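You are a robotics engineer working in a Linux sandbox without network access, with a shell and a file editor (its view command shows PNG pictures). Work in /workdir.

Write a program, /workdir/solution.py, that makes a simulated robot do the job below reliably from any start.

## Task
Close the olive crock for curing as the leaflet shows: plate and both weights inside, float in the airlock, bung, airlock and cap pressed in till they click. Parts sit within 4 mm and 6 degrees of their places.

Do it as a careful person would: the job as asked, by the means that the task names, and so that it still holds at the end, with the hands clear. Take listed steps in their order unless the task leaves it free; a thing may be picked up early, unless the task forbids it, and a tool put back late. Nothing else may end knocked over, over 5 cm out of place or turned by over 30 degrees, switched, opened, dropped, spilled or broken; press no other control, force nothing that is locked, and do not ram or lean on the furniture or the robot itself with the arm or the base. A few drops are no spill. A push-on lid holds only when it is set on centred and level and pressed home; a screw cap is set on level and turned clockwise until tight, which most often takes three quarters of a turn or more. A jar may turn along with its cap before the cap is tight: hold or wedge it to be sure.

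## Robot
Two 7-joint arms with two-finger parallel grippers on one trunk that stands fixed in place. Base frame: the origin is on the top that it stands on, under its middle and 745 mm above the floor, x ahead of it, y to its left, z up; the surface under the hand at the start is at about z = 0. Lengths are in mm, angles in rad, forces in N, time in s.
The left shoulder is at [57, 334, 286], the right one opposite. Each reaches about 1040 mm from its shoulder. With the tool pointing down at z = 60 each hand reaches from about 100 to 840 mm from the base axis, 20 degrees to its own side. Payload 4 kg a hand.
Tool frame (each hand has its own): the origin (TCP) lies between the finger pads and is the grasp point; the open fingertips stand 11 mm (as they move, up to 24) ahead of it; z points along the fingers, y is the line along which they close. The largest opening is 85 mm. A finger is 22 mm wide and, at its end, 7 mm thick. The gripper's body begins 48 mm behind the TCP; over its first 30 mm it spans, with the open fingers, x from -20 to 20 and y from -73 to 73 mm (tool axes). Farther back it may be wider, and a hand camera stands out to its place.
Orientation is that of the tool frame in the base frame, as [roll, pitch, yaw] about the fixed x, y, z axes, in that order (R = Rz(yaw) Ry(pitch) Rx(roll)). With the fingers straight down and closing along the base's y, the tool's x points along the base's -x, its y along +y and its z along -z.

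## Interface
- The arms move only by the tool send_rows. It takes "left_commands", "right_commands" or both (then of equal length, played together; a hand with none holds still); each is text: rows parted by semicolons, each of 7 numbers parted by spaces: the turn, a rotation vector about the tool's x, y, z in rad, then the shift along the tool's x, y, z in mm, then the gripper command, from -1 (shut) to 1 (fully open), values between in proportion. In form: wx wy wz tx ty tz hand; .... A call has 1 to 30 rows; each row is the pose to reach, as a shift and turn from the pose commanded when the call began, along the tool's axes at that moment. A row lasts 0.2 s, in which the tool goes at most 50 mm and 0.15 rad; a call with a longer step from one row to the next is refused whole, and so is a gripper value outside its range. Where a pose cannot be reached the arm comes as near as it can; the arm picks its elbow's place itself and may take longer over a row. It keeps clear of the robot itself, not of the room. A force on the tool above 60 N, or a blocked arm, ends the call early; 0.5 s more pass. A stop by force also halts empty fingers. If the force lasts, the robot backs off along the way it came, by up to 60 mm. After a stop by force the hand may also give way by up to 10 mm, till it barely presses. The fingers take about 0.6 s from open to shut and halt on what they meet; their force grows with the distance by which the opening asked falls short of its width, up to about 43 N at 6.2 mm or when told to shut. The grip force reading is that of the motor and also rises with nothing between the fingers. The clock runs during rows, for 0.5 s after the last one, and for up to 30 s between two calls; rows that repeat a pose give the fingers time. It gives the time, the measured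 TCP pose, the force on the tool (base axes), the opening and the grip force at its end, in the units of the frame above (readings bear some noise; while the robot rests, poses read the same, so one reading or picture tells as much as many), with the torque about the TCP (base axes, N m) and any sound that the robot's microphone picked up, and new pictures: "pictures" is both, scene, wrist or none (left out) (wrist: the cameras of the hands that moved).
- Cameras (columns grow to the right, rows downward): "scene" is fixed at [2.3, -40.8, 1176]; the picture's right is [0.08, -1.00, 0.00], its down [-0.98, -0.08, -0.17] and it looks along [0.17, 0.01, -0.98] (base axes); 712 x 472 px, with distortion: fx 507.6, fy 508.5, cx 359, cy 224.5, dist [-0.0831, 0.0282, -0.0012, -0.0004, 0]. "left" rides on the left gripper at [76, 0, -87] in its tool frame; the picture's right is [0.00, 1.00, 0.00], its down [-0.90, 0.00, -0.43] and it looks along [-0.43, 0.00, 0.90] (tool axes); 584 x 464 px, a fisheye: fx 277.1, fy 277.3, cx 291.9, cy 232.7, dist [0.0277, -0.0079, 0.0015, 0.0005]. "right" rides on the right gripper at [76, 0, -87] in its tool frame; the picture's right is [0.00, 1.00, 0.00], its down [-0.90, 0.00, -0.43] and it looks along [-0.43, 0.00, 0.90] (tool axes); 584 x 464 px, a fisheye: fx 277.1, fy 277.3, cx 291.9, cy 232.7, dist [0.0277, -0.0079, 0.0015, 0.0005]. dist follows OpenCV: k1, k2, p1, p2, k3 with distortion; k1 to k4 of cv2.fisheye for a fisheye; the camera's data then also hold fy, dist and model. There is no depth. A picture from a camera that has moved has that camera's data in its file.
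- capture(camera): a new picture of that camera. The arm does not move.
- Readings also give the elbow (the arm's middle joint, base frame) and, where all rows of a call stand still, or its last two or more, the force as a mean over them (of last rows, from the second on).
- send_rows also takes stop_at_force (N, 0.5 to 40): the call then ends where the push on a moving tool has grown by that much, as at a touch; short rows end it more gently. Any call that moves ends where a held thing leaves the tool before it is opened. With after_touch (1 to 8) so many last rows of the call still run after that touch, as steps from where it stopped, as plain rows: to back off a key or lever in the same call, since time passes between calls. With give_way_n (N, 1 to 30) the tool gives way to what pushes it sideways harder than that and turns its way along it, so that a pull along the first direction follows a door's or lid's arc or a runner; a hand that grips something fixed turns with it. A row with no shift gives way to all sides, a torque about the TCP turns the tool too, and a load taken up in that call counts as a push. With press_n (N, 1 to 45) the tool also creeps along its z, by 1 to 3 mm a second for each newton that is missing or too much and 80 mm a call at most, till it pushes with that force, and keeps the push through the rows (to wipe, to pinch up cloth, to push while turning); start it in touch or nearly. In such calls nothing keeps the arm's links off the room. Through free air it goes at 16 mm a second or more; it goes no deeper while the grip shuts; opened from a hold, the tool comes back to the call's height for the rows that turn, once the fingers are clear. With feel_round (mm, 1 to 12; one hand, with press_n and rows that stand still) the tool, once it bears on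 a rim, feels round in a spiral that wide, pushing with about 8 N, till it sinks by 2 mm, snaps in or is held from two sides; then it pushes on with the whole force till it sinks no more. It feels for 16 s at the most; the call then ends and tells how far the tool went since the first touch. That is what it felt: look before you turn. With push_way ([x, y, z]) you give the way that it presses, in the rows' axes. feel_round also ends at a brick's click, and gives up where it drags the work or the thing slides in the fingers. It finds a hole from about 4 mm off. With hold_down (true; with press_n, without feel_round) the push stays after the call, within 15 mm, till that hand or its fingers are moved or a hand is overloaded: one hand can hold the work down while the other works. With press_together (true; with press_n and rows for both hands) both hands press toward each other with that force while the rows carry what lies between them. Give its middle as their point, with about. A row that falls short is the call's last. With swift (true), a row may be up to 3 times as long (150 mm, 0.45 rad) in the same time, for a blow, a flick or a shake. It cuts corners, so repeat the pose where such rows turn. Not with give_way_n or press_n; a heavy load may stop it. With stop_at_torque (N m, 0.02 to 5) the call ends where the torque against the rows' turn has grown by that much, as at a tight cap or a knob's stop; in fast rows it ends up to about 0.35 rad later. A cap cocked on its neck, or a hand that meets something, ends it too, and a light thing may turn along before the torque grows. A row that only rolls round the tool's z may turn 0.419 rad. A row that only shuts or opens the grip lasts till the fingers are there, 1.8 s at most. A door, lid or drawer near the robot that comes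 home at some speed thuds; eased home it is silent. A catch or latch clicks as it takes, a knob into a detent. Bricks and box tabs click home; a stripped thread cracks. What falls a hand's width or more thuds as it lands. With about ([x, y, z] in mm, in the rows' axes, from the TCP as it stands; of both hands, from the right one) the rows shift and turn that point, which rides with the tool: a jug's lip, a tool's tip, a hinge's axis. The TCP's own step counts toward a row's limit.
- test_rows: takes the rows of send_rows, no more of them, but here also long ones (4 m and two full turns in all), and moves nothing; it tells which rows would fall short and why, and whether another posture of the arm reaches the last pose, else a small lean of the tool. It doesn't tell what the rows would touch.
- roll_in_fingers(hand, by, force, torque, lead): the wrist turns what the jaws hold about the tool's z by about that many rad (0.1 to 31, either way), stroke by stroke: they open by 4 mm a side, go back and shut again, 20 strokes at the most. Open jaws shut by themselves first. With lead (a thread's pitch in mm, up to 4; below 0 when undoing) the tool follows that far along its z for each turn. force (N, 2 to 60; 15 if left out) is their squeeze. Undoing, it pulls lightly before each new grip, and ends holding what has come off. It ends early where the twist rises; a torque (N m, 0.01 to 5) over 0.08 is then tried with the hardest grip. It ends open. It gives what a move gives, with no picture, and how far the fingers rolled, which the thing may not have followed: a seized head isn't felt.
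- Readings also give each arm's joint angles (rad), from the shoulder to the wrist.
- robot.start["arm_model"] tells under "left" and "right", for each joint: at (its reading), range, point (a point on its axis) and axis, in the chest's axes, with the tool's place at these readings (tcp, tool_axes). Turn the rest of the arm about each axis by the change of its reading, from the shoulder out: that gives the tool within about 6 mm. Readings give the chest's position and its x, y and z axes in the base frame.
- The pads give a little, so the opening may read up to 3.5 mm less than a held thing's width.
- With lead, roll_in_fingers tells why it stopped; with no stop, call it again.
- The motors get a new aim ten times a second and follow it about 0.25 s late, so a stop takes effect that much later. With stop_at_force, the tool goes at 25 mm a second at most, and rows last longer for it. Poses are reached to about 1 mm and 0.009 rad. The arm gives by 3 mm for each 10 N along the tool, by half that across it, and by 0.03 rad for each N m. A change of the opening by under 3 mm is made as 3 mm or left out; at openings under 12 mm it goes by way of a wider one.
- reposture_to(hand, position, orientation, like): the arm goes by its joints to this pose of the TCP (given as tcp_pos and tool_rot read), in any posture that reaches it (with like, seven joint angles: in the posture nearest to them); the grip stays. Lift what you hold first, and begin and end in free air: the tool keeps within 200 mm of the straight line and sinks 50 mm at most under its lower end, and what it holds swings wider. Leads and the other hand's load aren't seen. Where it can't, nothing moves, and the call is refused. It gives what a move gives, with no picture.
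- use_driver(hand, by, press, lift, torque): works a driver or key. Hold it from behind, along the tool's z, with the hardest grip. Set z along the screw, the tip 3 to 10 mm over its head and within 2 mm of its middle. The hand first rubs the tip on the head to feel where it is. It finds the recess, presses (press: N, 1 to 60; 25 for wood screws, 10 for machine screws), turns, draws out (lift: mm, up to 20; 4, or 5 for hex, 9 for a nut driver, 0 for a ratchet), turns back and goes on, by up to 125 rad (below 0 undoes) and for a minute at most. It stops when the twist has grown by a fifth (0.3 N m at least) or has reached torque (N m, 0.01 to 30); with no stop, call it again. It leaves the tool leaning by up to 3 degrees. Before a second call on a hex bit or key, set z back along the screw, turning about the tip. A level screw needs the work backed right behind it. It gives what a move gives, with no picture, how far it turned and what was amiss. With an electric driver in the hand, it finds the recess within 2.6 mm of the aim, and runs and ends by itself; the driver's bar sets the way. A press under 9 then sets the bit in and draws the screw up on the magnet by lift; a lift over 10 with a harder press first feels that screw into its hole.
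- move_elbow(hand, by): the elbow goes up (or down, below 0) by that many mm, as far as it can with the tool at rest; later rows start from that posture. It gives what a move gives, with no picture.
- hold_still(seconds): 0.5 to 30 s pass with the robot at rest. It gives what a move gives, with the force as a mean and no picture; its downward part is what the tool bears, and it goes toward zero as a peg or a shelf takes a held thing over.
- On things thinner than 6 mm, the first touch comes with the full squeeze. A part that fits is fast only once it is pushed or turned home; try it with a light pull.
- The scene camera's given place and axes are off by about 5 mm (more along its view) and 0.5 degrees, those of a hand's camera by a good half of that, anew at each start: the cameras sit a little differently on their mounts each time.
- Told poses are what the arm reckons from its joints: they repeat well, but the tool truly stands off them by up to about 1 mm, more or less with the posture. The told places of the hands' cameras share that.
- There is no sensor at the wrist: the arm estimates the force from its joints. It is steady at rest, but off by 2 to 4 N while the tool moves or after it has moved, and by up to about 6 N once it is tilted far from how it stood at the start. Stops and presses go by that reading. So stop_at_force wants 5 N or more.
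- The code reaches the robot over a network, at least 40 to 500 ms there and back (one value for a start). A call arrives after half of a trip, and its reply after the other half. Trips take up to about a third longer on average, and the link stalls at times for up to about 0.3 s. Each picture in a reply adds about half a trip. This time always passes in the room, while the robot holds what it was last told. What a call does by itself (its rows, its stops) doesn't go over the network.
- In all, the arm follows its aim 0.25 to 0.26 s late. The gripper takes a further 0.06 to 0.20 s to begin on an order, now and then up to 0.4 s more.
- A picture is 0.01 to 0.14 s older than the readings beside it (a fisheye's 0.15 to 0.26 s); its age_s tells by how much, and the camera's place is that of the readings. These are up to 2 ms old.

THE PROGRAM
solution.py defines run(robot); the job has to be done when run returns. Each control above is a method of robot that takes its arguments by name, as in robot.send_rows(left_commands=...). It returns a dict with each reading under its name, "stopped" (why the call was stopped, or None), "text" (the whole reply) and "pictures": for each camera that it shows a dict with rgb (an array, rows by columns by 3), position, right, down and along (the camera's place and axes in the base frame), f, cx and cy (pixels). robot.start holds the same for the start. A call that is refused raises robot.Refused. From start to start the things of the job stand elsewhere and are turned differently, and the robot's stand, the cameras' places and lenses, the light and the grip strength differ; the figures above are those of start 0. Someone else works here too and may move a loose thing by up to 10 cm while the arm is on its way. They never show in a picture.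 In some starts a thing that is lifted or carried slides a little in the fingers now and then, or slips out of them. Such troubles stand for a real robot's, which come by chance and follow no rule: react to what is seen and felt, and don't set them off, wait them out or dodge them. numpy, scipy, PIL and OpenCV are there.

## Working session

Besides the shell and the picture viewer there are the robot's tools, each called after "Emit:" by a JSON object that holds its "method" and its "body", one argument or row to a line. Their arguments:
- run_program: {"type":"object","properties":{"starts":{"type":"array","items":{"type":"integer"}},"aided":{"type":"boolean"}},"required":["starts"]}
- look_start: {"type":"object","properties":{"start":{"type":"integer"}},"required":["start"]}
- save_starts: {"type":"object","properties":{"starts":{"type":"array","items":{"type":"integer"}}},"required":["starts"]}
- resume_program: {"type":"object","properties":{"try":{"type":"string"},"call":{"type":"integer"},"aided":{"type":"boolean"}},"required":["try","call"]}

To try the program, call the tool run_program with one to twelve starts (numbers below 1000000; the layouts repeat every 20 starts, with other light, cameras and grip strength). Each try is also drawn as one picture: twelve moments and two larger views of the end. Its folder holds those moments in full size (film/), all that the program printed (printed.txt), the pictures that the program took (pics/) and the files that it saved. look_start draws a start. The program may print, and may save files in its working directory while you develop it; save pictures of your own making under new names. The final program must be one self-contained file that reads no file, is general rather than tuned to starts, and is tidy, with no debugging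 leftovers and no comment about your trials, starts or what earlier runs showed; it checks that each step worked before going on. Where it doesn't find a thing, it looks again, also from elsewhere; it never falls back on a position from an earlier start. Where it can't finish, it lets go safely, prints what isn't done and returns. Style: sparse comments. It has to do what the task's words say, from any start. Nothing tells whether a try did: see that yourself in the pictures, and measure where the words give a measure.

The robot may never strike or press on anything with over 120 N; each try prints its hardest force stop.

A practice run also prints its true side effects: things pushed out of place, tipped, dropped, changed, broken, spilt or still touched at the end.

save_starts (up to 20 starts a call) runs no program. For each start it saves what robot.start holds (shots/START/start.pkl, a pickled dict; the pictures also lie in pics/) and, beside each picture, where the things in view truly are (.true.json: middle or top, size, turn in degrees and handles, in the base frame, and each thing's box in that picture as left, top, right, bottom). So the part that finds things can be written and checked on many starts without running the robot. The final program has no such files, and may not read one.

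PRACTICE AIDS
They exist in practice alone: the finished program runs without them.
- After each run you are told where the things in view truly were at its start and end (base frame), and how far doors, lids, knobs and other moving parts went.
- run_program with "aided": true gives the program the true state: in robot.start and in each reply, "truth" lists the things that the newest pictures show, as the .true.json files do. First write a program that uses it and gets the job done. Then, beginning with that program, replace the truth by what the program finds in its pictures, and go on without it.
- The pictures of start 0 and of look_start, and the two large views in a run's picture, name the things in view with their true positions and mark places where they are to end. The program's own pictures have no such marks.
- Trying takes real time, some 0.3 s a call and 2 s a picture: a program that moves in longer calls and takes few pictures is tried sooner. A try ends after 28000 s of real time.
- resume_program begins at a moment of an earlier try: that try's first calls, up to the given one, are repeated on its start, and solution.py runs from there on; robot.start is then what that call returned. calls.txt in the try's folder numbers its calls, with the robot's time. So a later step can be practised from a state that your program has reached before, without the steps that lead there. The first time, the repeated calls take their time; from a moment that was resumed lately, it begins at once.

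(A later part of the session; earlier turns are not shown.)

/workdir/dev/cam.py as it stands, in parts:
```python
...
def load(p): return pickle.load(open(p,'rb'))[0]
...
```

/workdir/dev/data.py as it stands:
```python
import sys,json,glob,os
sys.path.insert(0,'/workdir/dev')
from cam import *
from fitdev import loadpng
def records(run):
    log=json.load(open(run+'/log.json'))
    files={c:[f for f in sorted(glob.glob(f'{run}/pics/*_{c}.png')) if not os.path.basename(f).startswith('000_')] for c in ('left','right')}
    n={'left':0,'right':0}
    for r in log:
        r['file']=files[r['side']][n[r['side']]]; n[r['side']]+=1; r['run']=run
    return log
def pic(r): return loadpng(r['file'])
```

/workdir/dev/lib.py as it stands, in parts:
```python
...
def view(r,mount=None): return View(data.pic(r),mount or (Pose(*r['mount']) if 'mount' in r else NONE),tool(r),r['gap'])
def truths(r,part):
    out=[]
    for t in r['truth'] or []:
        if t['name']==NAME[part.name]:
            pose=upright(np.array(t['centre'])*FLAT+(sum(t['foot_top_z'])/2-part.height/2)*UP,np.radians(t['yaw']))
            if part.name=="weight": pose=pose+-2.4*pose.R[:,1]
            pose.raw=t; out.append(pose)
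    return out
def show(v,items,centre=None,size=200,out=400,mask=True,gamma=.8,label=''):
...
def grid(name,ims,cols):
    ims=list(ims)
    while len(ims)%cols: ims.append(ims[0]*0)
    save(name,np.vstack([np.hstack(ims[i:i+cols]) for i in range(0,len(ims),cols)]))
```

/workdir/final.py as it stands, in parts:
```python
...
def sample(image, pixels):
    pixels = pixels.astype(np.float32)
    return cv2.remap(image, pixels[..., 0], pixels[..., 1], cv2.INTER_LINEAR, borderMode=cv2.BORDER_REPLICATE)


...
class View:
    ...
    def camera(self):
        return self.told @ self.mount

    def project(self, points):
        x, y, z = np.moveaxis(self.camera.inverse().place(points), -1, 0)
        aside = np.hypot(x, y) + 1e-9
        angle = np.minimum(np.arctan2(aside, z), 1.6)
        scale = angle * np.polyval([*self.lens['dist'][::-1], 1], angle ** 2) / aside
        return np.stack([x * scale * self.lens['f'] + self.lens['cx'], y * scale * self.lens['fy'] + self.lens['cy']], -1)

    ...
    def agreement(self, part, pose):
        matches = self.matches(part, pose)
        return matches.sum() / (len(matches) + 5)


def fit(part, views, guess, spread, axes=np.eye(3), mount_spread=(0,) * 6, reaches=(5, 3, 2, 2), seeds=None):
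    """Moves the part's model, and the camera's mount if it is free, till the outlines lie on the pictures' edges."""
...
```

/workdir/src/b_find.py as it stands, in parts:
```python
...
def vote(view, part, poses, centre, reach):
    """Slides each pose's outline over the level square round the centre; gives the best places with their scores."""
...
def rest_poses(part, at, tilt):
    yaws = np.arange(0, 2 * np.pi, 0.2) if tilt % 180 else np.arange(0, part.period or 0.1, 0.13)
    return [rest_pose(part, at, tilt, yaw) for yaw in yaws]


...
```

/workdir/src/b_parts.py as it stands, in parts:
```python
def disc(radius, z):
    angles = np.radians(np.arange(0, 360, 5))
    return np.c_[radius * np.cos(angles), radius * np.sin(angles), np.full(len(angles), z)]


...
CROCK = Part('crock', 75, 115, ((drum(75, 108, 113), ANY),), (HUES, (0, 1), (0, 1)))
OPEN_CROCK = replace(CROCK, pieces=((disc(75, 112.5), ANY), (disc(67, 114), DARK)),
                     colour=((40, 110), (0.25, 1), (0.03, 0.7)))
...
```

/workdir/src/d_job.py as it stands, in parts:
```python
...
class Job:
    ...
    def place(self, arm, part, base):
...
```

```bash
cd /workdir; cut -c1-260 runs/018_start47/out.txt | head -40; head -30 runs/018_start47/calls.txt | cut -c1-250; grep -l balcony shots/*/pics/*.json | head -30
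```

```text
   find #0 lid t0 r380: 0.81 [348.6, -352.3, 2.5] err=[3.6, 0.7, -2.5]
   find #0 weight t0 r380: 0.52 [38.4, -577.8, 4.8] err=[-231.6, -788.2, -0.2] yaw=-86.6; 0.49 [273.7, -578.1, 5.9] err=[-104.3, -780.5, 0.9] yaw=-85.9; 0.46 [329.4, -578.8, 5.1] err=[-48.6, -781.2, 0.1] yaw=-86.4; 0.45 [381.1, -579.2, 5.0] err=[3.1, -781.6, 0
   find #0 cap t0 r380: 0.80 [459.0, -420.0, 4.3] err=[4.0, -0.0, -0.7]
   find #0 float t0 r380: 0.90 [345.1, -503.8, 3.6] err=[2.1, -0.8, -1.4]; 0.59 [345.5, -500.7, 8.2] err=[2.5, 2.3, 3.2]
   find #0 airlock t0 r380: 0.71 [443.6, -509.3, 8.1] err=[3.6, -1.3, 1.1]; 0.55 [351.2, -345.9, 8.6] err=[-88.8, 162.1, 1.6]
   find #0 bung t0 r380: 0.68 [234.1, -415.7, 1.5] err=[1.1, 0.3, -3.5]; 0.61 [541.4, 63.5, 4.1] err=[308.4, 479.5, -0.9]; 0.44 [358.3, -350.4, 2.3] err=[125.3, 65.6, -2.7]
   find #1 lid t0 r380: 0.48 [587.8, 67.4, -2.3] err=[242.8, 420.4, -7.3]
   find #1 plate t0 r380: 0.90 [323.0, 348.2, 3.1] err=[1.0, -4.8, -1.9] yaw=-2.4; 0.51 [412.3, 195.5, 5.4] err=[90.3, -157.5, 0.4] yaw=-22.7; 0.43 [437.7, 526.9, 4.7] err=[115.7, 173.9, -0.3] yaw=-40.7
   find #1 weight t0 r380: 0.90 [380.4, 199.9, 5.9] err=[-0.2, -4.9, 0.9] yaw=-0.3; 0.84 [268.1, 208.8, 4.5] err=[0.7, -4.4, -0.5] yaw=-0.6
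   find #1 airlock t0 r380: 0.57 [82.2, 525.0, 6.6] err=[-357.8, 1033.0, -0.4]; 0.49 [53.1, 550.4, 6.7] err=[-386.9, 1058.4, -0.3]
   find #1 bung t0 r380: 0.44 [559.2, 592.6, 3.8] err=[326.2, 1008.6, -1.2]
    42.2 left  p=[338.4, 464.9, 364.8] F=[-0.3, -4.7, 3.1] gap=85.1 ['stops so far: 1', 'stopped in row 2 (left hand): the arm was blocked (hand on something outside); the commanded pose is now the measured one']
the left arm was stopped: stopped in row 2 (left hand): the arm was blocked (hand on something outside); the commanded pose is now the measured one
    43.2 left  p=[338.7, 464.3, 365.2] F=[0.4, -5.5, 3.8] gap=85.1 ['stops so far: 1']
    51.4 left  p=[229.6, 220.3, 360.1] F=[0.5, 0.3, 0.5] gap=85.1 ['stops so far: 1']
   find #3 crock t0 r380: 0.45 [440.5, -146.1, -113.0] err=[34.5, -73.1, -113.0]
    56.0 left  p=[300.0, 39.8, 360.1] F=[0.4, -0.1, -0.4] gap=85.1 ['stops so far: 1']
    60.3 left  p=[299.7, 289.4, 359.7] F=[-0.2, 0.3, 0.5] gap=85.1 ['stops so far: 1']
    64.6 left  p=[230.0, 220.1, 360.0] F=[0.3, 0.2, 0.7] gap=85.1 ['stops so far: 1']
    69.5 left  p=[337.5, 465.6, 363.4] F=[9.4, -35.5, 8.4] gap=82.5 ['stops so far: 1']
    71.0 left  p=[338.7, 464.8, 365.1] F=[-0.3, -3.0, 3.0] gap=85.1 ['stops so far: 2', 'stopped in row 2 (left hand): the arm was blocked (hand on something outside); the commanded pose is now the measured one']
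the left arm was stopped: stopped in row 2 (left hand): the arm was blocked (hand on something outside); the commanded pose is now the measured one
    72.0 left  p=[338.8, 464.5, 364.7] F=[0.6, -5.0, 4.0] gap=85.1 ['stops so far: 2']
    80.2 left  p=[230.1, 220.1, 360.0] F=[-0.3, 0.0, -0.2] gap=85.1 ['stops so far: 2']
    84.8 left  p=[300.1, 40.4, 360.9] F=[-0.2, -0.3, 0.0] gap=85.1 ['stops so far: 2']
    89.1 left  p=[299.9, 289.9, 359.5] F=[-0.9, -0.5, 0.0] gap=85.1 ['stops so far: 2']
    93.4 left  p=[230.2, 220.5, 360.6] F=[0.0, 1.0, 0.3] gap=85.1 ['stops so far: 2']
    98.3 left  p=[337.7, 465.3, 363.4] F=[8.9, -35.2, 6.5] gap=82.1 ['stops so far: 2']
    99.8 left  p=[338.9, 464.5, 364.4] F=[0.3, -3.8, 2.2] gap=85.1 ['stops so far: 3', 'stopped in row 2 (left hand): the arm was blocked (hand on something outside); the commanded pose is now the measured one']
the left arm was stopped: stopped in row 2 (left hand): the arm was blocked (hand on something outside); the commanded pose is now the measured one
   100.8 left  p=[339.0, 464.3, 364.1] F=[0.7, -5.5, 2.7] gap=85.1 ['stops so far: 3']
   109.0 left  p=[229.9, 219.8, 359.9] F=[0.5, 0.0, 0.3] gap=85.1 ['stops so far: 3']
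   113.6 left  p=[299.6, 40.5, 359.9] F=[-0.4, -0.3, 0.9] gap=85.1 ['stops so far: 3']
   117.8 left  p=[300.4, 289.4, 360.0] F=[-0.3, 0.4, -0.5] gap=85.1 ['stops so far: 3']
   122.2 left  p=[230.1, 219.9, 360.1] F=[0.7, 0.4, -0.4] gap=85.1 ['stops so far: 3']
   127.0 left  p=[337.3, 465.6, 363.5] F=[9.0, -35.4, 9.0] gap=82.5 ['stops so far: 3']
   128.6 left  p=[338.5, 464.5, 365.1] F=[0.0, -4.3, 2.7] gap=85.1 ['stops so far: 4', 'stopped in row 2 (left hand): the arm was blocked (hand on something outside); the commanded pose is now the measured one']
the left arm was stopped: stopped in row 2 (left hand): the arm was blocked (hand on something outside); the commanded pose is now the measured one
   129.6 left  p=[338.8, 464.1, 365.0] F=[0.3, -4.4, 2.3] gap=85.1 ['stops so far: 4']
   137.8 left  p=[230.0, 219.7, 359.5] F=[1.0, 0.4, 0.3] gap=85.1 ['stops so far: 4']
1 7.5 s reposture_to
2 8.5 s send_rows
3 8.6 s capture
4 23.9 s reposture_to
5 25.0 s send_rows
6 25.1 s capture
7 34.8 s reposture_to
8 35.8 s send_rows
9 35.9 s capture
10 39.6 s reposture_to
11 40.7 s send_rows
12 42.2 s send_rows
13 43.2 s send_rows
14 50.4 s reposture_to
15 51.4 s send_rows
16 51.6 s capture
17 55.0 s reposture_to
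18 56.0 s send_rows
19 56.1 s capture
20 59.2 s reposture_to
21 60.3 s send_rows
22 60.4 s capture
23 63.5 s reposture_to
24 64.6 s send_rows
25 64.7 s capture
26 68.4 s reposture_to
27 69.5 s send_rows
28 71.0 s send_rows
29 72.0 s send_rows
30 79.2 s reposture_to
```

View /workdir/runs/018_start47/film.png

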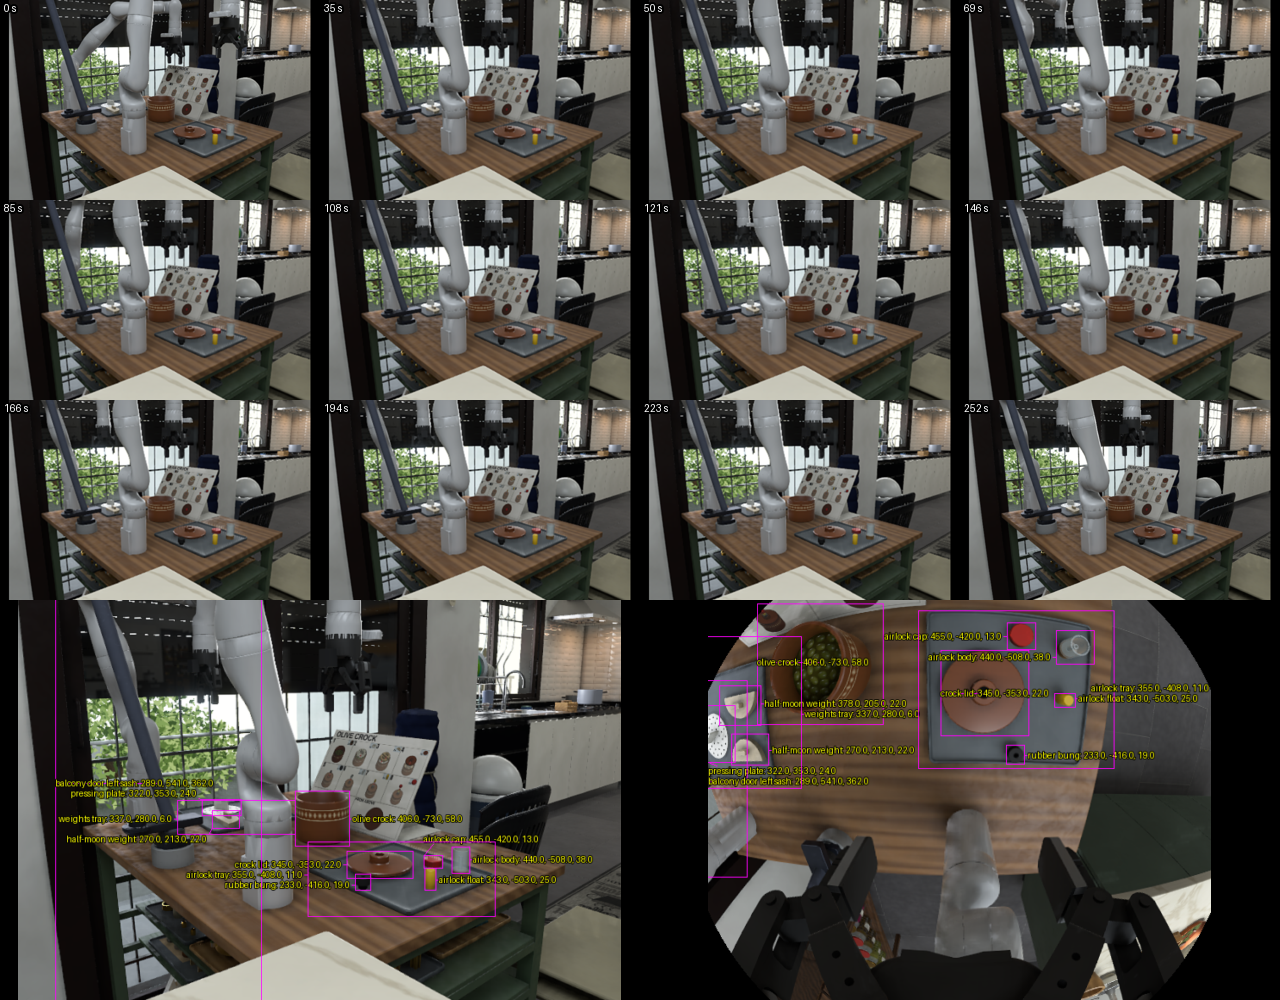

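```bash
cd /workdir/dev; cat > z.py <<'E'
from lib import *
rs=data.records('/workdir/runs/018_start47'); ims=[]
for r in rs[:6]:
    v=view(r); t=truths(r,CROCK)
    if not t: continue
    poses=rest_poses(OPEN_CROCK,v.camera.p,0)
    print(r['side'],np.round(r['p']),[(round(s,2),p.p.round()) for s,p in vote(v,OPEN_CROCK,poses,[300,r['p'][1]],380)[:3]], t[0].p)
    px=v.project(t[0].place(disc(30,60))); h=sample(v.hsv,px[None])[0]; print(np.percentile(h,[10,50,90],axis=0).round(2).tolist(), round(v.agreement(OPEN_CROCK,fit(OPEN_CROCK,[v],t[0],(4,4,3,0,0,0))),2))
    ims.append(show(v,[(OPEN_CROCK,t[0])],size=170,out=400))
grid('a',ims,3)
E
python3 z.py; cd ..; python3 - <<'E'
import glob,json
for n in range(20):
    ts={}
    for f in glob.glob(f'/workdir/shots/{n}/pics/*.true.json'):
        d=json.load(open(f)); d=d if isinstance(d,list) else d.get('things',d)
        for t in d: ts[t['name']]=t
    for run in glob.glob('/workdir/runs/*/log.json'):
        if int(run.split('start')[1].split('/')[0])%20==n:
            for r in json.load(open(run)):
                for t in r.get('truth') or []: ts.setdefault(t['name'],t)
    print(n,{k[:14]:t.get('centre') for k,t in ts.items() if any(w in k for w in ('balc','plate','olive crock','lid')) and 'leaf' not in k},[k for k in ts if not any(w in k for w in ('balc','plate','olive','lid','airl','bung','weight'))])
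E
```

```text
right [ 302. -290.  360.] [(np.float32(0.44), array([ 417.,  -31., -112.]))] [406. -73.   0.]
[[57.1, 0.49, 0.06], [62.99, 0.7, 0.14], [66.4, 0.82, 0.23]] 0.64
left [300. 290. 360.] [] [406. -73.   0.]
[[21.55, 0.5, 0.11], [54.13, 0.68, 0.18], [62.79, 0.76, 0.32]] 0.42
left [230. 220. 360.] [] [406. -73.   0.]
[[23.53, 0.38, 0.25], [25.04, 0.48, 0.27], [29.91, 0.52, 0.32]] 0.0
left [229. 220. 360.] [(np.float32(0.36), array([ 435., -149., -112.]))] [406. -73.   0.]
[[20.85, 0.51, 0.13], [50.5, 0.63, 0.22], [60.38, 0.77, 0.41]] 0.64
left [299.  40. 360.] [(np.float32(0.43), array([ 408.,  -96., -112.]))] [406. -73.   0.]
[[55.41, 0.53, 0.14], [59.51, 0.62, 0.17], [64.4, 0.7, 0.21]] 0.53
left [299. 289. 359.] [] [406. -73.   0.]
[[22.1, 0.44, 0.15], [54.79, 0.63, 0.22], [61.26, 0.74, 0.37]] 0.34
0 {'olive crock': [397.0, 109.0, 58.0], 'pressing plate': [321.0, 521.0, 24.0], 'crock lid': [344.0, -156.0, 22.0], 'balcony door l': [289.0, 741.0, 362.0]} []
1 {'olive crock': [375.0, 149.0, 58.0], 'pressing plate': [303.0, 569.0, 24.0], 'crock lid': [345.0, -153.0, 22.0], 'balcony door l': [289.0, 741.0, 362.0]} []
2 {'olive crock': [384.0, -27.0, 58.0], 'pressing plate': [328.0, 342.0, 24.0], 'crock lid': [345.0, -353.0, 22.0], 'balcony door l': [289.0, 541.0, 362.0]} ['folded teal t-shirt', 'fittings tray', 'pot tray', 'pane tray', 'cover tray']
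3 {'olive crock': [409.0, 93.0, 58.0], 'pressing plate': [323.0, 530.0, 24.0], 'crock lid': [345.0, -153.0, 22.0], 'balcony door l': [289.0, 741.0, 362.0]} ['grooved pillar', 'pane tray', 'folded teal t-shirt', 'linen tray', 'brown carton front bottom flap']
4 {'olive crock': [387.0, -52.0, 58.0], 'pressing plate': [323.0, 414.0, 24.0], 'crock lid': [345.0, -303.0, 22.0], 'balcony door l': [289.0, 591.0, 362.0]} ['folded teal t-shirt', 'linen tray', 'pane tray', 'grooved pillar']
5 {'olive crock': [394.0, 73.0, 58.0], 'pressing plate': [327.0, 521.0, 24.0], 'crock lid': [345.0, -153.0, 22.0], 'balcony door l': [289.0, 741.0, 362.0]} ['linen tray', 'fittings tray', 'battery candle', 'candle holder', 'acorn cap', 'pane tray', 'pot tray', 'brown carton front bottom flap', 'red enamel pot', 'yellow enamel pot', 'blue enamel pot', 'cover tray', 'enamel cover', 'brown carton right bottom flap', 'brown carton back bottom flap']
6 {'olive crock': [406.0, -73.0, 58.0], 'pressing plate': [316.0, 400.0, 24.0], 'crock lid': [345.0, -303.0, 22.0], 'balcony door l': [289.0, 591.0, 362.0]} ['label tray', 'fittings tray', 'battery candle', 'candle holder', 'brown carton back bottom flap', 'brown carton right bottom flap', 'pane tray', 'pot tray', 'brown carton left bottom flap', 'acorn cap', 'brown carton front bottom flap', 'blue enamel pot', 'cover tray', 'red enamel pot']
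7 {'olive crock': [406.0, -73.0, 58.0], 'pressing plate': [322.0, 353.0, 24.0], 'crock lid': [345.0, -353.0, 22.0], 'balcony door l': [289.0, 541.0, 362.0]} ['grooved pillar', 'folded teal t-shirt', 'fittings tray', 'battery candle', 'candle holder', 'acorn cap', 'pane tray', 'linen tray']
8 {'olive crock': [396.0, 108.0, 58.0], 'pressing plate': [301.0, 551.0, 24.0], 'crock lid': [345.0, -153.0, 22.0], 'balcony door l': [289.0, 741.0, 362.0]} []
9 {'olive crock': [397.0, 193.0, 58.0], 'pressing plate': [316.0, 556.0, 24.0], 'crock lid': [345.0, -153.0, 22.0], 'balcony door l': [289.0, 741.0, 362.0]} ['fittings tray', 'battery candle', 'candle holder', 'acorn cap', 'yellow enamel pot', 'pane tray', 'cover tray', 'blue enamel pot', 'enamel cover', 'red enamel pot']
10 {'olive crock': [383.0, -90.0, 58.0], 'pressing plate': [331.0, 326.0, 24.0], 'crock lid': [345.0, -353.0, 22.0], 'balcony door l': [289.0, 541.0, 362.0]} []
11 {'olive crock': [393.0, 168.0, 58.0], 'pressing plate': [329.0, 569.0, 24.0], 'crock lid': [345.0, -153.0, 22.0]} []
12 {'olive crock': [389.0, 121.0, 58.0], 'pressing plate': [312.0, 567.0, 24.0], 'crock lid': [345.0, -153.0, 22.0]} []
13 {'olive crock': [341.0, -147.0, 58.0], 'pressing plate': [271.0, 270.0, 24.0], 'crock lid': [295.0, -403.0, 22.0], 'balcony door l': [239.0, 491.0, 362.0]} ['fittings tray', 'folded teal t-shirt', 'linen tray', 'grooved pillar', 'pane tray']
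14 {'olive crock': [386.0, 111.0, 58.0], 'pressing plate': [335.0, 534.0, 24.0], 'crock lid': [345.0, -153.0, 22.0]} []
15 {'olive crock': [385.0, -82.0, 58.0], 'pressing plate': [313.0, 362.0, 24.0], 'crock lid': [345.0, -353.0, 22.0]} []
16 {'olive crock': [375.0, 7.0, 58.0], 'pressing plate': [323.0, 393.0, 24.0], 'crock lid': [345.0, -303.0, 22.0]} []
17 {'olive crock': [400.0, 126.0, 58.0], 'pressing plate': [307.0, 543.0, 24.0], 'crock lid': [345.0, -153.0, 22.0]} []
18 {'olive crock': [411.0, 131.0, 58.0], 'pressing plate': [307.0, 559.0, 24.0], 'crock lid': [345.0, -153.0, 22.0]} []
19 {'olive crock': [394.0, 156.0, 58.0], 'pressing plate': [309.0, 547.0, 24.0], 'crock lid': [345.0, -153.0, 22.0]} []
```

View /workdir/view/a.png

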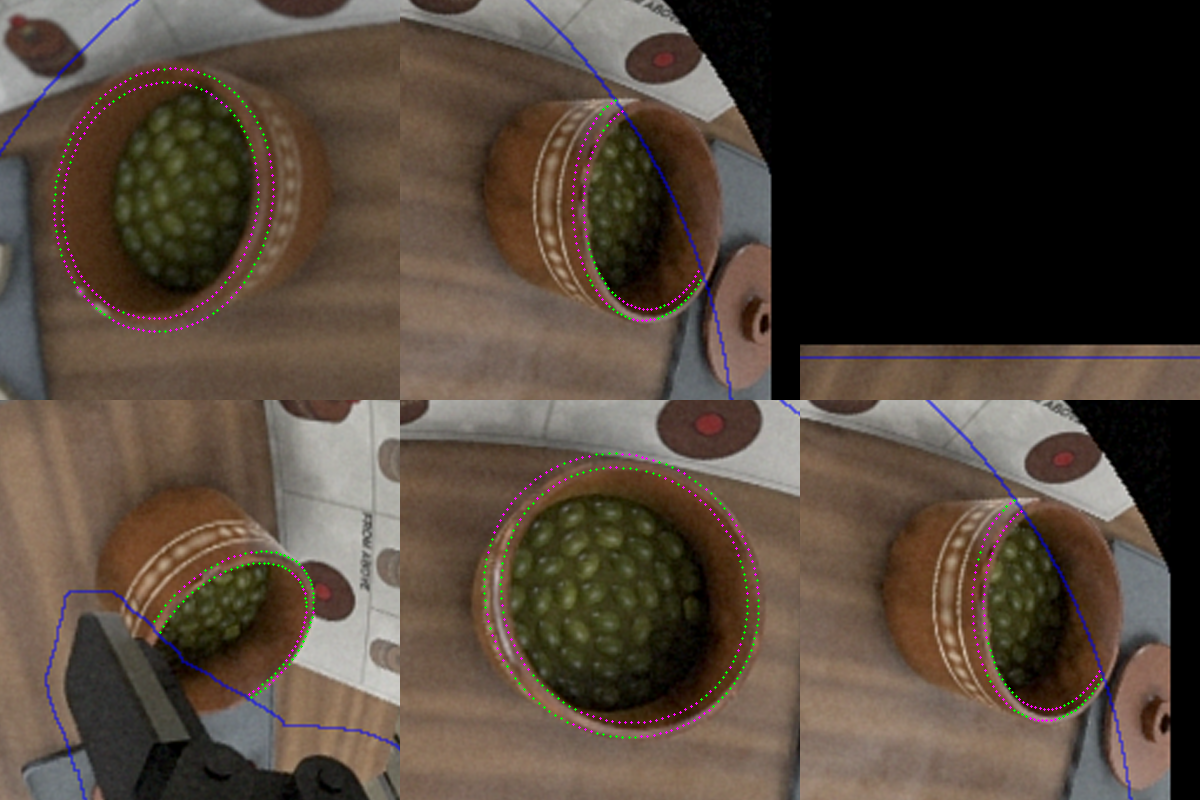

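```bash
cd /workdir; grep -v "find #.*r380" runs/018_start48/out.txt | cut -c1-210 | sed -n 12,175p
```

```text
   find #9 lid t0 r25: 0.86 [340.8, -154.9, 1.6] err=[-4.2, -1.9, -3.4]
  mount right [ 4.74  0.61 -0.13] [-0.06  0.01 -0.23]
   find #10 crock t0 r25: 0.65 [396.1, 108.0, 0.0] err=[0.1, -0.0, 0.0]
  88.8 PLAN lid at [344.0, -153.0, 5.0] tilt 0 lean 0 relay False twist 1.80 room 67
   find #11 lid t0 r25: 0.84 [344.3, -152.9, 5.0] err=[-0.7, 0.1, -0.0]
   104.8 right {'stop_at_force': 10} p=[344.8, -152.2, 81.9] F=[0.5, -3.1, 0.9] gap=66.4 
   find #12 lid t0 r12: 0.74 [344.1, -152.7, 5.5] err=[-0.9, 0.3, 0.5]
   108.8 right {'stop_at_force': 10} p=[344.0, -153.1, 46.4] F=[-0.3, -1.5, 2.1] gap=66.0 
   find #13 lid t0 r12: 0.70 [343.9, -153.0, 5.6] err=[-1.1, -0.0, 0.6]
   held [0.2, -0.0, 41.6] gap 42.4 from [344.0, -152.9, 5.6] err=[-1.0, 0.1, 0.6]
   track #14 [0.4, 0.5, 41.6] foot-seat 37.3 gap 42.4 err=[-0.1, -0.6, 0.3]
   find #14 crock t0 r20: 0.57 [395.1, 107.2, 0.0] err=[-0.9, -0.8, 0.0]
   track #15 [0.4, 0.5, 42.0] foot-seat 15.8 gap 42.4 err=[-0.9, -0.2, 0.2]
   134.0 right {'stop_at_force': 7} p=[395.4, 107.8, 150.1] F=[-0.5, -1.7, 1.2] gap=42.4 ["stopped in row 5 (right hand): the force on the tool changed by as much as was asked; the commanded pose now lies on th
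   inserted foot-seat 0.1
   find #16 lid t0 r15: 0.65 [395.9, 108.0, 108.0] err=[-1.1, 0.0, 0.0]
 140.9 DONE lid off [0.7, 0.8, 0.0]
   find #17 bung t0 r25: 0.89 [132.7, -193.6, 1.1] err=[-0.3, 0.4, 1.1]
   163.6 right {'stop_at_force': 10} p=[145.2, -200.0, 62.7] F=[0.3, -3.0, 2.1] gap=52.0 
   find #18 bung t0 r12: 0.77 [132.7, -193.6, 0.7] err=[-0.3, 0.4, 0.7]
   167.5 right {'stop_at_force': 10} p=[144.6, -200.7, 27.1] F=[-1.5, -1.9, 2.6] gap=52.0 
   find #19 bung t0 r12: 0.77 [133.0, -193.8, 1.3] err=[0.0, 0.2, 1.3]
   held [-8.4, -0.0, 29.4] gap 28.0 from [132.8, -193.7, 1.0] err=[-0.2, 0.3, 1.0]
   186.6 right {'stop_at_force': 6} p=[358.3, -150.0, 33.9] F=[-1.9, -0.5, 2.0] gap=28.0 ["stopped in row 7 (right hand): the force on the tool changed by as much as was asked; the commanded pose now lies on th
 189.7 HARNESS laid bung 90
   find #20 bung t0 r20: 0.52 [347.4, -153.4, -0.0] err=[1.4, 1.6, -6.0] TILT=90
   find #20 bung t61 r20: 0.61 [334.0, -156.8, 13.6] err=[-0.5, 0.8, 0.6] TILT=90
   find #20 bung t90 r20: 0.75 [330.5, -159.4, 19.0] err=[-2.8, 0.2, -0.5] TILT=90
  identify 1 tilt 90 yaw 20 [0.81] err=[-2.7, 0.2, -0.4] TILT=90
   find #20 bung t0 r20: 0.53 [347.3, -153.5, -0.1] err=[1.3, 1.5, -6.1] TILT=90
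   find #20 bung t61 r20: 0.63 [333.8, -156.9, 13.3] err=[-0.7, 0.8, 0.4] TILT=90
   find #20 bung t90 r20: 0.76 [330.5, -159.4, 19.0] err=[-2.8, 0.2, -0.5] TILT=90
   find #21 bung t0 r20: 0.52 [348.3, -153.1, 2.0] err=[2.3, 1.9, -4.0] TILT=90
   find #21 bung t61 r20: 0.54 [364.8, -148.4, 11.5] err=[7.4, 3.5, -1.4] TILT=90
   find #21 bung t90 r20: 0.69 [333.2, -158.6, 18.2] err=[-0.1, 0.9, -1.3] TILT=90
  identify 2 tilt 90 yaw 19 [0.77, 0.66] err=[-1.9, 0.4, 0.4] TILT=90
   find #20 bung t0 r20: 0.52 [347.4, -153.4, -0.1] err=[1.4, 1.6, -6.1] TILT=90
   find #20 bung t61 r20: 0.62 [333.9, -156.8, 13.5] err=[-0.5, 0.8, 0.6] TILT=90
   find #20 bung t90 r20: 0.75 [330.5, -159.4, 19.0] err=[-2.8, 0.2, -0.5] TILT=90
   find #21 bung t0 r20: 0.51 [348.3, -153.1, 2.0] err=[2.3, 1.9, -4.0] TILT=90
   find #21 bung t61 r20: 0.54 [364.7, -148.3, 11.6] err=[7.4, 3.5, -1.4] TILT=90
   find #21 bung t90 r20: 0.70 [333.2, -158.6, 18.2] err=[-0.1, 0.9, -1.3] TILT=90
   find #22 bung t0 r20: 0.52 [347.3, -153.2, 0.0] err=[1.3, 1.8, -6.0] TILT=90
   find #22 bung t61 r20: 0.63 [333.3, -156.9, 13.0] err=[-1.2, 0.9, 0.1] TILT=90
   find #22 bung t90 r20: 0.75 [330.5, -159.3, 19.1] err=[-2.8, 0.4, -0.4] TILT=90
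  identify 3 tilt 90 yaw 20 [0.78, 0.66, 0.77] err=[-2.0, 0.5, 0.4] TILT=90
 228.3 PLAN bung at [331.0, -159.0, 20.0] tilt 90 lean 52 relay False twist 3.01 room 27
   find #23 bung t90 r25: 0.74 [330.7, -159.3, 18.9] err=[-2.6, 0.3, -0.6] TILT=90
   243.9 right {'stop_at_force': 10} p=[365.2, -147.4, 67.8] F=[-2.9, -1.3, 3.0] gap=52.4 
   find #24 bung t90 r12: 0.79 [331.3, -159.2, 20.1] err=[-2.0, 0.4, 0.6] TILT=90
   247.8 right {'stop_at_force': 10} p=[365.9, -146.4, 33.7] F=[-2.0, -1.5, 1.6] gap=52.4 
   find #25 bung t90 r12: 0.68 [331.3, -159.2, 20.1] err=[-2.0, 0.4, 0.6] TILT=90
   held [-19.5, 0.0, 32.8] gap 28.0 from [331.3, -159.2, 20.2] err=[-2.0, 0.4, 0.7] TILT=90
   track #26 [-19.9, 0.8, 32.9] foot-seat 40.1 gap 28.0 err=[-0.2, -0.4, -0.8]
   find #26 lid t0 r20: 0.64 [397.0, 108.1, 108.0] err=[-0.0, 0.1, 0.0]
   track #27 [-19.8, 0.5, 32.5] foot-seat 20.6 gap 28.8 err=[-0.4, 0.2, -0.7]
   272.0 right {'stop_at_force': 7} p=[383.9, 103.9, 173.0] F=[-0.5, -1.7, -1.8] gap=28.8 ["stopped in row 4 (right hand): the force on the tool changed by as much as was asked; the commanded pose now lies on t
   track #28 [-19.4, 0.5, 31.9] foot-seat 8.1 gap 28.8 err=[-0.5, 0.3, -0.4]
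   275.4 right {'press_n': 10, 'feel_round': 3} p=[383.4, 102.7, 165.6] F=[0.1, -2.0, -0.1] gap=28.8 ['the right tool went since the first touch: [-0.3, -0.7, -6.8]', 'stopped in row 8 (right hand): it sank and
   track #29 [-19.3, 0.5, 31.7] foot-seat 1.2 gap 28.8 err=[-0.5, 0.4, -0.1]
   inserted foot-seat 1.2
   283.8 right {'stop_at_force': 6} p=[396.7, 108.4, 182.9] F=[0.5, -1.9, 3.1] gap=5.2 ["stopped in row 4 (right hand): the force on the tool changed by as much as was asked; the commanded pose now lies on the 
   286.1 right {'press_n': 15} p=[396.7, 108.3, 182.8] F=[-1.7, -5.3, 15.5] gap=5.2 
   288.4 right {'press_n': 25} p=[396.8, 108.3, 182.7] F=[-3.4, -8.1, 24.9] gap=5.2 
   290.8 right {'press_n': 35} p=[396.2, 108.0, 181.5] F=[-4.9, -10.1, 34.2] gap=5.6 ['heard: snap']
   find #30 bung t0 r15: 0.84 [396.2, 108.5, 130.0] err=[-0.8, -0.5, 0.0]
 297.0 DONE bung off [-0.1, 0.5, 0.0]
   find #31 airlock t0 r25: 0.88 [440.2, -308.4, 7.1] err=[0.2, -0.4, 0.1]
   312.2 right {'stop_at_force': 10} p=[435.6, -302.2, 98.2] F=[-0.4, 0.2, 1.7] gap=58.0 
   find #32 airlock t0 r12: 0.89 [440.1, -308.0, 7.6] err=[0.1, -0.0, 0.6]
   316.2 right {'stop_at_force': 10} p=[435.8, -301.2, 62.6] F=[-1.4, -1.4, 2.3] gap=58.0 
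   find #33 airlock t0 r12: 0.45 [439.8, -307.6, 8.0] err=[-0.2, 0.4, 1.0]
   held [33.2, -0.0, 45.9] gap 36.0 from [439.9, -307.7, 7.8] err=[-0.1, 0.3, 0.8]
   337.6 right {'stop_at_force': 6} p=[323.2, -100.9, 31.2] F=[0.2, -0.8, 1.7] gap=36.0 ["stopped in row 7 (right hand): the force on the tool changed by as much as was asked; the commanded pose now lies on the
 340.4 HARNESS laid airlock 90
   find #34 airlock t90 r25: 0.81 [351.3, -148.2, 21.5] err=[-1.5, 0.9, -1.4] TILT=90
   364.1 right {'stop_at_force': 10} p=[332.5, -117.5, 68.2] F=[0.9, -2.5, 0.2] gap=58.8 
   find #35 airlock t90 r12: 0.81 [351.9, -148.6, 22.3] err=[-1.0, 0.4, -0.6] TILT=90
   368.1 right {'stop_at_force': 10} p=[331.4, -118.1, 33.2] F=[0.3, -2.7, 3.3] gap=58.8 
   find #36 airlock t90 r12: 0.79 [351.8, -148.7, 23.5] err=[-1.2, 0.3, 0.5] TILT=90
   held [-33.8, -0.0, -17.0] gap 35.6 from [351.9, -148.8, 23.5] err=[-1.1, 0.2, 0.5] TILT=90
   385.5 right {'stop_at_force': 6} p=[332.6, -129.5, 31.4] F=[-1.8, -1.1, 0.4] gap=35.6 ["stopped in row 7 (right hand): the force on the tool changed by as much as was asked; the commanded pose now lies on th
 388.6 HARNESS laid airlock 180
   find #37 airlock t180 r20: 0.66 [341.4, -134.7, 66.5] err=[-1.6, 1.3, -0.5] TILT=180
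  identify 1 tilt 180 yaw 0 [0.77] err=[-1.5, 1.2, -0.4] TILT=180
   find #37 airlock t180 r20: 0.69 [341.4, -134.8, 66.6] err=[-1.6, 1.2, -0.4] TILT=180
   find #38 airlock t180 r20: 0.71 [342.8, -135.6, 66.3] err=[-0.2, 0.4, -0.7] TILT=180
  identify 2 tilt 180 yaw 0 [0.66, 0.76] err=[-1.0, 0.1, 0.3] TILT=180
   find #37 airlock t180 r20: 0.69 [341.4, -134.7, 66.5] err=[-1.6, 1.3, -0.5] TILT=180
   find #38 airlock t90 r20: 0.42 [320.1, -151.5, 21.5] err=[2.4, 2.4, -14.5] TILT=180
   find #38 airlock t180 r20: 0.71 [342.8, -135.6, 66.3] err=[-0.2, 0.4, -0.7] TILT=180
   find #39 airlock t180 r20: 0.70 [341.5, -135.7, 66.1] err=[-1.5, 0.3, -0.9] TILT=180
  identify 3 tilt 180 yaw 0 [0.63, 0.75, 0.71] err=[-1.1, -0.1, 0.1] TILT=180
 437.6 PLAN airlock at [342.0, -136.0, 67.0] tilt 180 lean -136 relay True twist 5.05 room 39
   find #40 airlock t180 r25: 0.79 [342.2, -135.3, 64.9] err=[-0.8, 0.7, -2.1] TILT=180
   462.0 right {'stop_at_force': 10} p=[345.8, -145.6, 64.5] F=[0.0, -3.1, 1.4] gap=58.4 
   find #41 airlock t180 r12: 0.79 [342.2, -135.7, 65.8] err=[-0.8, 0.3, -1.2] TILT=180
   466.0 right {'stop_at_force': 10} p=[345.7, -146.8, 29.8] F=[-0.5, -3.4, -0.7] gap=58.4 
   find #42 airlock t180 r12: 0.78 [342.1, -135.3, 66.9] err=[-0.9, 0.7, -0.1] TILT=180
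   held [33.3, -0.0, -17.4] gap 35.2 from [342.1, -135.4, 67.0] err=[-0.9, 0.6, -0.0] TILT=180
   491.4 right {'stop_at_force': 6} p=[341.2, -149.0, 34.7] F=[1.0, -2.1, 1.3] gap=35.2 ["stopped in row 6 (right hand): the force on the tool changed by as much as was asked; the commanded pose now lies on the
the airlock had to be laid down for a better grasp
 498.3 PLAN airlock at [359.0, -180.0, 23.0] tilt 90 lean -44 relay False twist 0.90 room 41
   find #43 airlock t90 r25: 0.71 [359.7, -181.5, 21.1] err=[-0.0, 0.3, -1.8] TILT=90
   512.2 right {'stop_at_force': 10} p=[328.1, -128.1, 67.5] F=[1.2, -0.7, 2.1] gap=58.0 
   find #44 airlock t90 r12: 0.69 [359.4, -181.4, 21.5] err=[-0.1, 0.4, -1.5] TILT=90
   516.2 right {'stop_at_force': 10} p=[328.2, -127.7, 32.7] F=[-2.0, 0.4, 1.2] gap=58.0 
   find #45 airlock t90 r12: 0.70 [359.1, -181.6, 22.7] err=[-0.3, 0.3, -0.2] TILT=90
   held [34.2, 0.0, 53.2] gap 35.2 from [359.1, -181.5, 22.4] err=[-0.3, 0.3, -0.6] TILT=90
   track #46 [34.7, 0.3, 53.7] foot-seat 42.1 gap 35.2 err=[-1.7, 2.5, 0.3]
   find #46 bung t0 r20: 0.79 [395.9, 109.2, 130.0] err=[-1.1, 0.2, 0.0]
   track #47 [34.6, 0.2, 53.6] foot-seat 23.4 gap 35.2 err=[-1.6, 2.3, 0.3]
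   535.8 right {'stop_at_force': 7} p=[400.8, 97.8, 207.7] F=[-1.2, -3.0, 2.4] gap=35.2 ["stopped in row 6 (right hand): the force on the tool changed by as much as was asked; the commanded pose now lies on the
   inserted foot-seat 2.2
   545.2 right {'stop_at_force': 6} p=[396.2, 109.4, 230.7] F=[-0.9, -2.2, 2.3] gap=24.0 ["stopped in row 4 (right hand): the force on the tool changed by as much as was asked; the commanded pose now lies on th
   547.5 right {'press_n': 15} p=[396.1, 110.0, 230.1] F=[-2.6, -3.8, 15.4] gap=24.0 
   549.9 right {'press_n': 25} p=[395.8, 110.0, 229.2] F=[-4.6, -6.9, 24.6] gap=24.8 ['heard: snap']
   find #48 airlock t0 r15: 0.92 [396.5, 108.0, 143.0] err=[-0.5, 0.0, 0.0]
 556.0 DONE airlock off [0.3, -0.6, 0.0]
   find #49 float t0 r25: 0.94 [342.8, -303.1, 5.5] err=[-0.2, -0.1, 0.5]
   575.8 right {'stop_at_force': 10} p=[334.7, -288.2, 86.4] F=[0.6, -1.1, 1.8] gap=44.0 
   find #50 float t0 r12: 0.88 [342.7, -302.1, 6.8] err=[-0.3, 0.9, 1.8]
   579.8 right {'stop_at_force': 10} p=[334.9, -288.3, 51.9] F=[-0.1, -0.4, 1.7] gap=44.0 
   find #51 float t0 r12: 0.83 [341.6, -300.4, 7.5] err=[-1.4, 2.6, 2.5]
   held [19.3, -0.0, 44.4] gap 20.8 from [342.3, -301.5, 7.3] err=[-0.7, 1.5, 2.3]
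   595.3 right {'stop_at_force': 6} p=[343.8, -143.3, 34.4] F=[-0.1, -1.8, 0.2] gap=20.8 ["stopped in row 6 (right hand): the force on the tool changed by as much as was asked; the commanded pose now lies on th
 598.4 HARNESS laid float 90
   find #52 float t90 r25: 0.87 [320.5, -102.5, 18.5] err=[-0.8, 0.0, 3.0] TILT=89
   622.7 right {'stop_at_force': 10} p=[326.1, -112.2, 70.3] F=[-2.5, 1.3, 1.5] gap=44.8 
   find #53 float t90 r12: 0.89 [320.8, -102.1, 18.2] err=[-0.5, 0.4, 2.7] TILT=89
   626.7 right {'stop_at_force': 10} p=[326.7, -112.9, 36.8] F=[-1.9, 0.2, 1.1] gap=44.8 
   find #54 float t90 r12: 0.87 [320.7, -102.5, 17.0] err=[-0.6, -0.0, 1.5] TILT=89
   held [-19.8, 0.0, 3.7] gap 20.0 from [320.8, -102.3, 17.8] err=[-0.5, 0.1, 2.2] TILT=89
   642.8 right {'stop_at_force': 6} p=[365.4, -160.0, 35.0] F=[0.1, -1.6, -0.1] gap=20.0 ["stopped in row 6 (right hand): the force on the tool changed by as much as was asked; the commanded pose now lies on th
 646.1 HARNESS laid float 180
   find #55 float t0 r20: 0.94 [367.7, -141.1, 6.9] err=[-1.3, 1.9, 1.9] TILT=180
   find #55 float t90 r20: 0.59 [353.7, -113.9, 17.0] err=[-6.1, 11.4, -8.0] TILT=180
   find #55 float t180 r20: 0.93 [367.6, -140.9, 45.2] err=[-1.4, 2.1, 0.2] TILT=180
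  identify 1 tilt 180 yaw 0 [0.97] err=[-1.3, 1.9, 0.4] TILT=180
   find #55 float t0 r20: 0.94 [367.7, -141.1, 6.8] err=[-1.3, 1.9, 1.8] TILT=180
   find #55 float t90 r20: 0.60 [351.3, -109.3, 15.6] err=[-8.4, 16.0, -9.4] TILT=180
   find #55 float t180 r20: 0.92 [367.6, -140.8, 45.2] err=[-1.4, 2.2, 0.2] TILT=180
   find #56 float t0 r20: 0.94 [369.6, -142.2, 6.2] err=[0.6, 0.8, 1.2] TILT=180
   find #56 float t90 r20: 0.58 [401.8, -125.9, 15.0] err=[15.0, 8.0, -10.0] TILT=180
   find #56 float t180 r20: 0.92 [370.0, -142.0, 44.4] err=[1.0, 1.0, -0.6] TILT=180
  identify 2 tilt 180 yaw 0 [0.85, 0.84] err=[-0.5, 0.3, 1.4] TILT=180
   find #55 float t0 r20: 0.94 [367.7, -141.1, 6.9] err=[-1.3, 1.9, 1.9] TILT=180
   find #55 float t90 r20: 0.59 [351.3, -109.3, 15.6] err=[-8.4, 16.0, -9.4] TILT=180
   find #55 float t180 r20: 0.91 [367.6, -140.8, 45.2] err=[-1.4, 2.2, 0.2] TILT=180
   find #56 float t0 r20: 0.94 [369.6, -142.2, 6.2] err=[0.6, 0.8, 1.2] TILT=180
   find #56 float t90 r20: 0.58 [403.0, -125.4, 14.0] err=[16.2, 8.6, -11.0] TILT=180
   find #56 float t180 r20: 0.92 [370.0, -142.0, 44.4] err=[1.0, 1.0, -0.6] TILT=180
   find #57 float t0 r20: 0.95 [368.0, -141.1, 6.5] err=[-1.0, 1.9, 1.5] TILT=180
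   find #57 float t90 r20: 0.61 [354.6, -115.2, 17.5] err=[-5.3, 10.0, -7.5] TILT=180
   find #57 float t180 r20: 0.93 [367.8, -140.8, 44.8] err=[-1.2, 2.2, -0.2] TILT=180
  identify 3 tilt 180 yaw 0 [0.84, 0.84, 0.92] err=[-0.4, 0.4, 1.4] TILT=180
the float is out of reach
the float is out of reach
the float is out of reach
the float is out of reach
the float is out of reach
the float is out of reach
the float is out of reach
the float is out of reach
```

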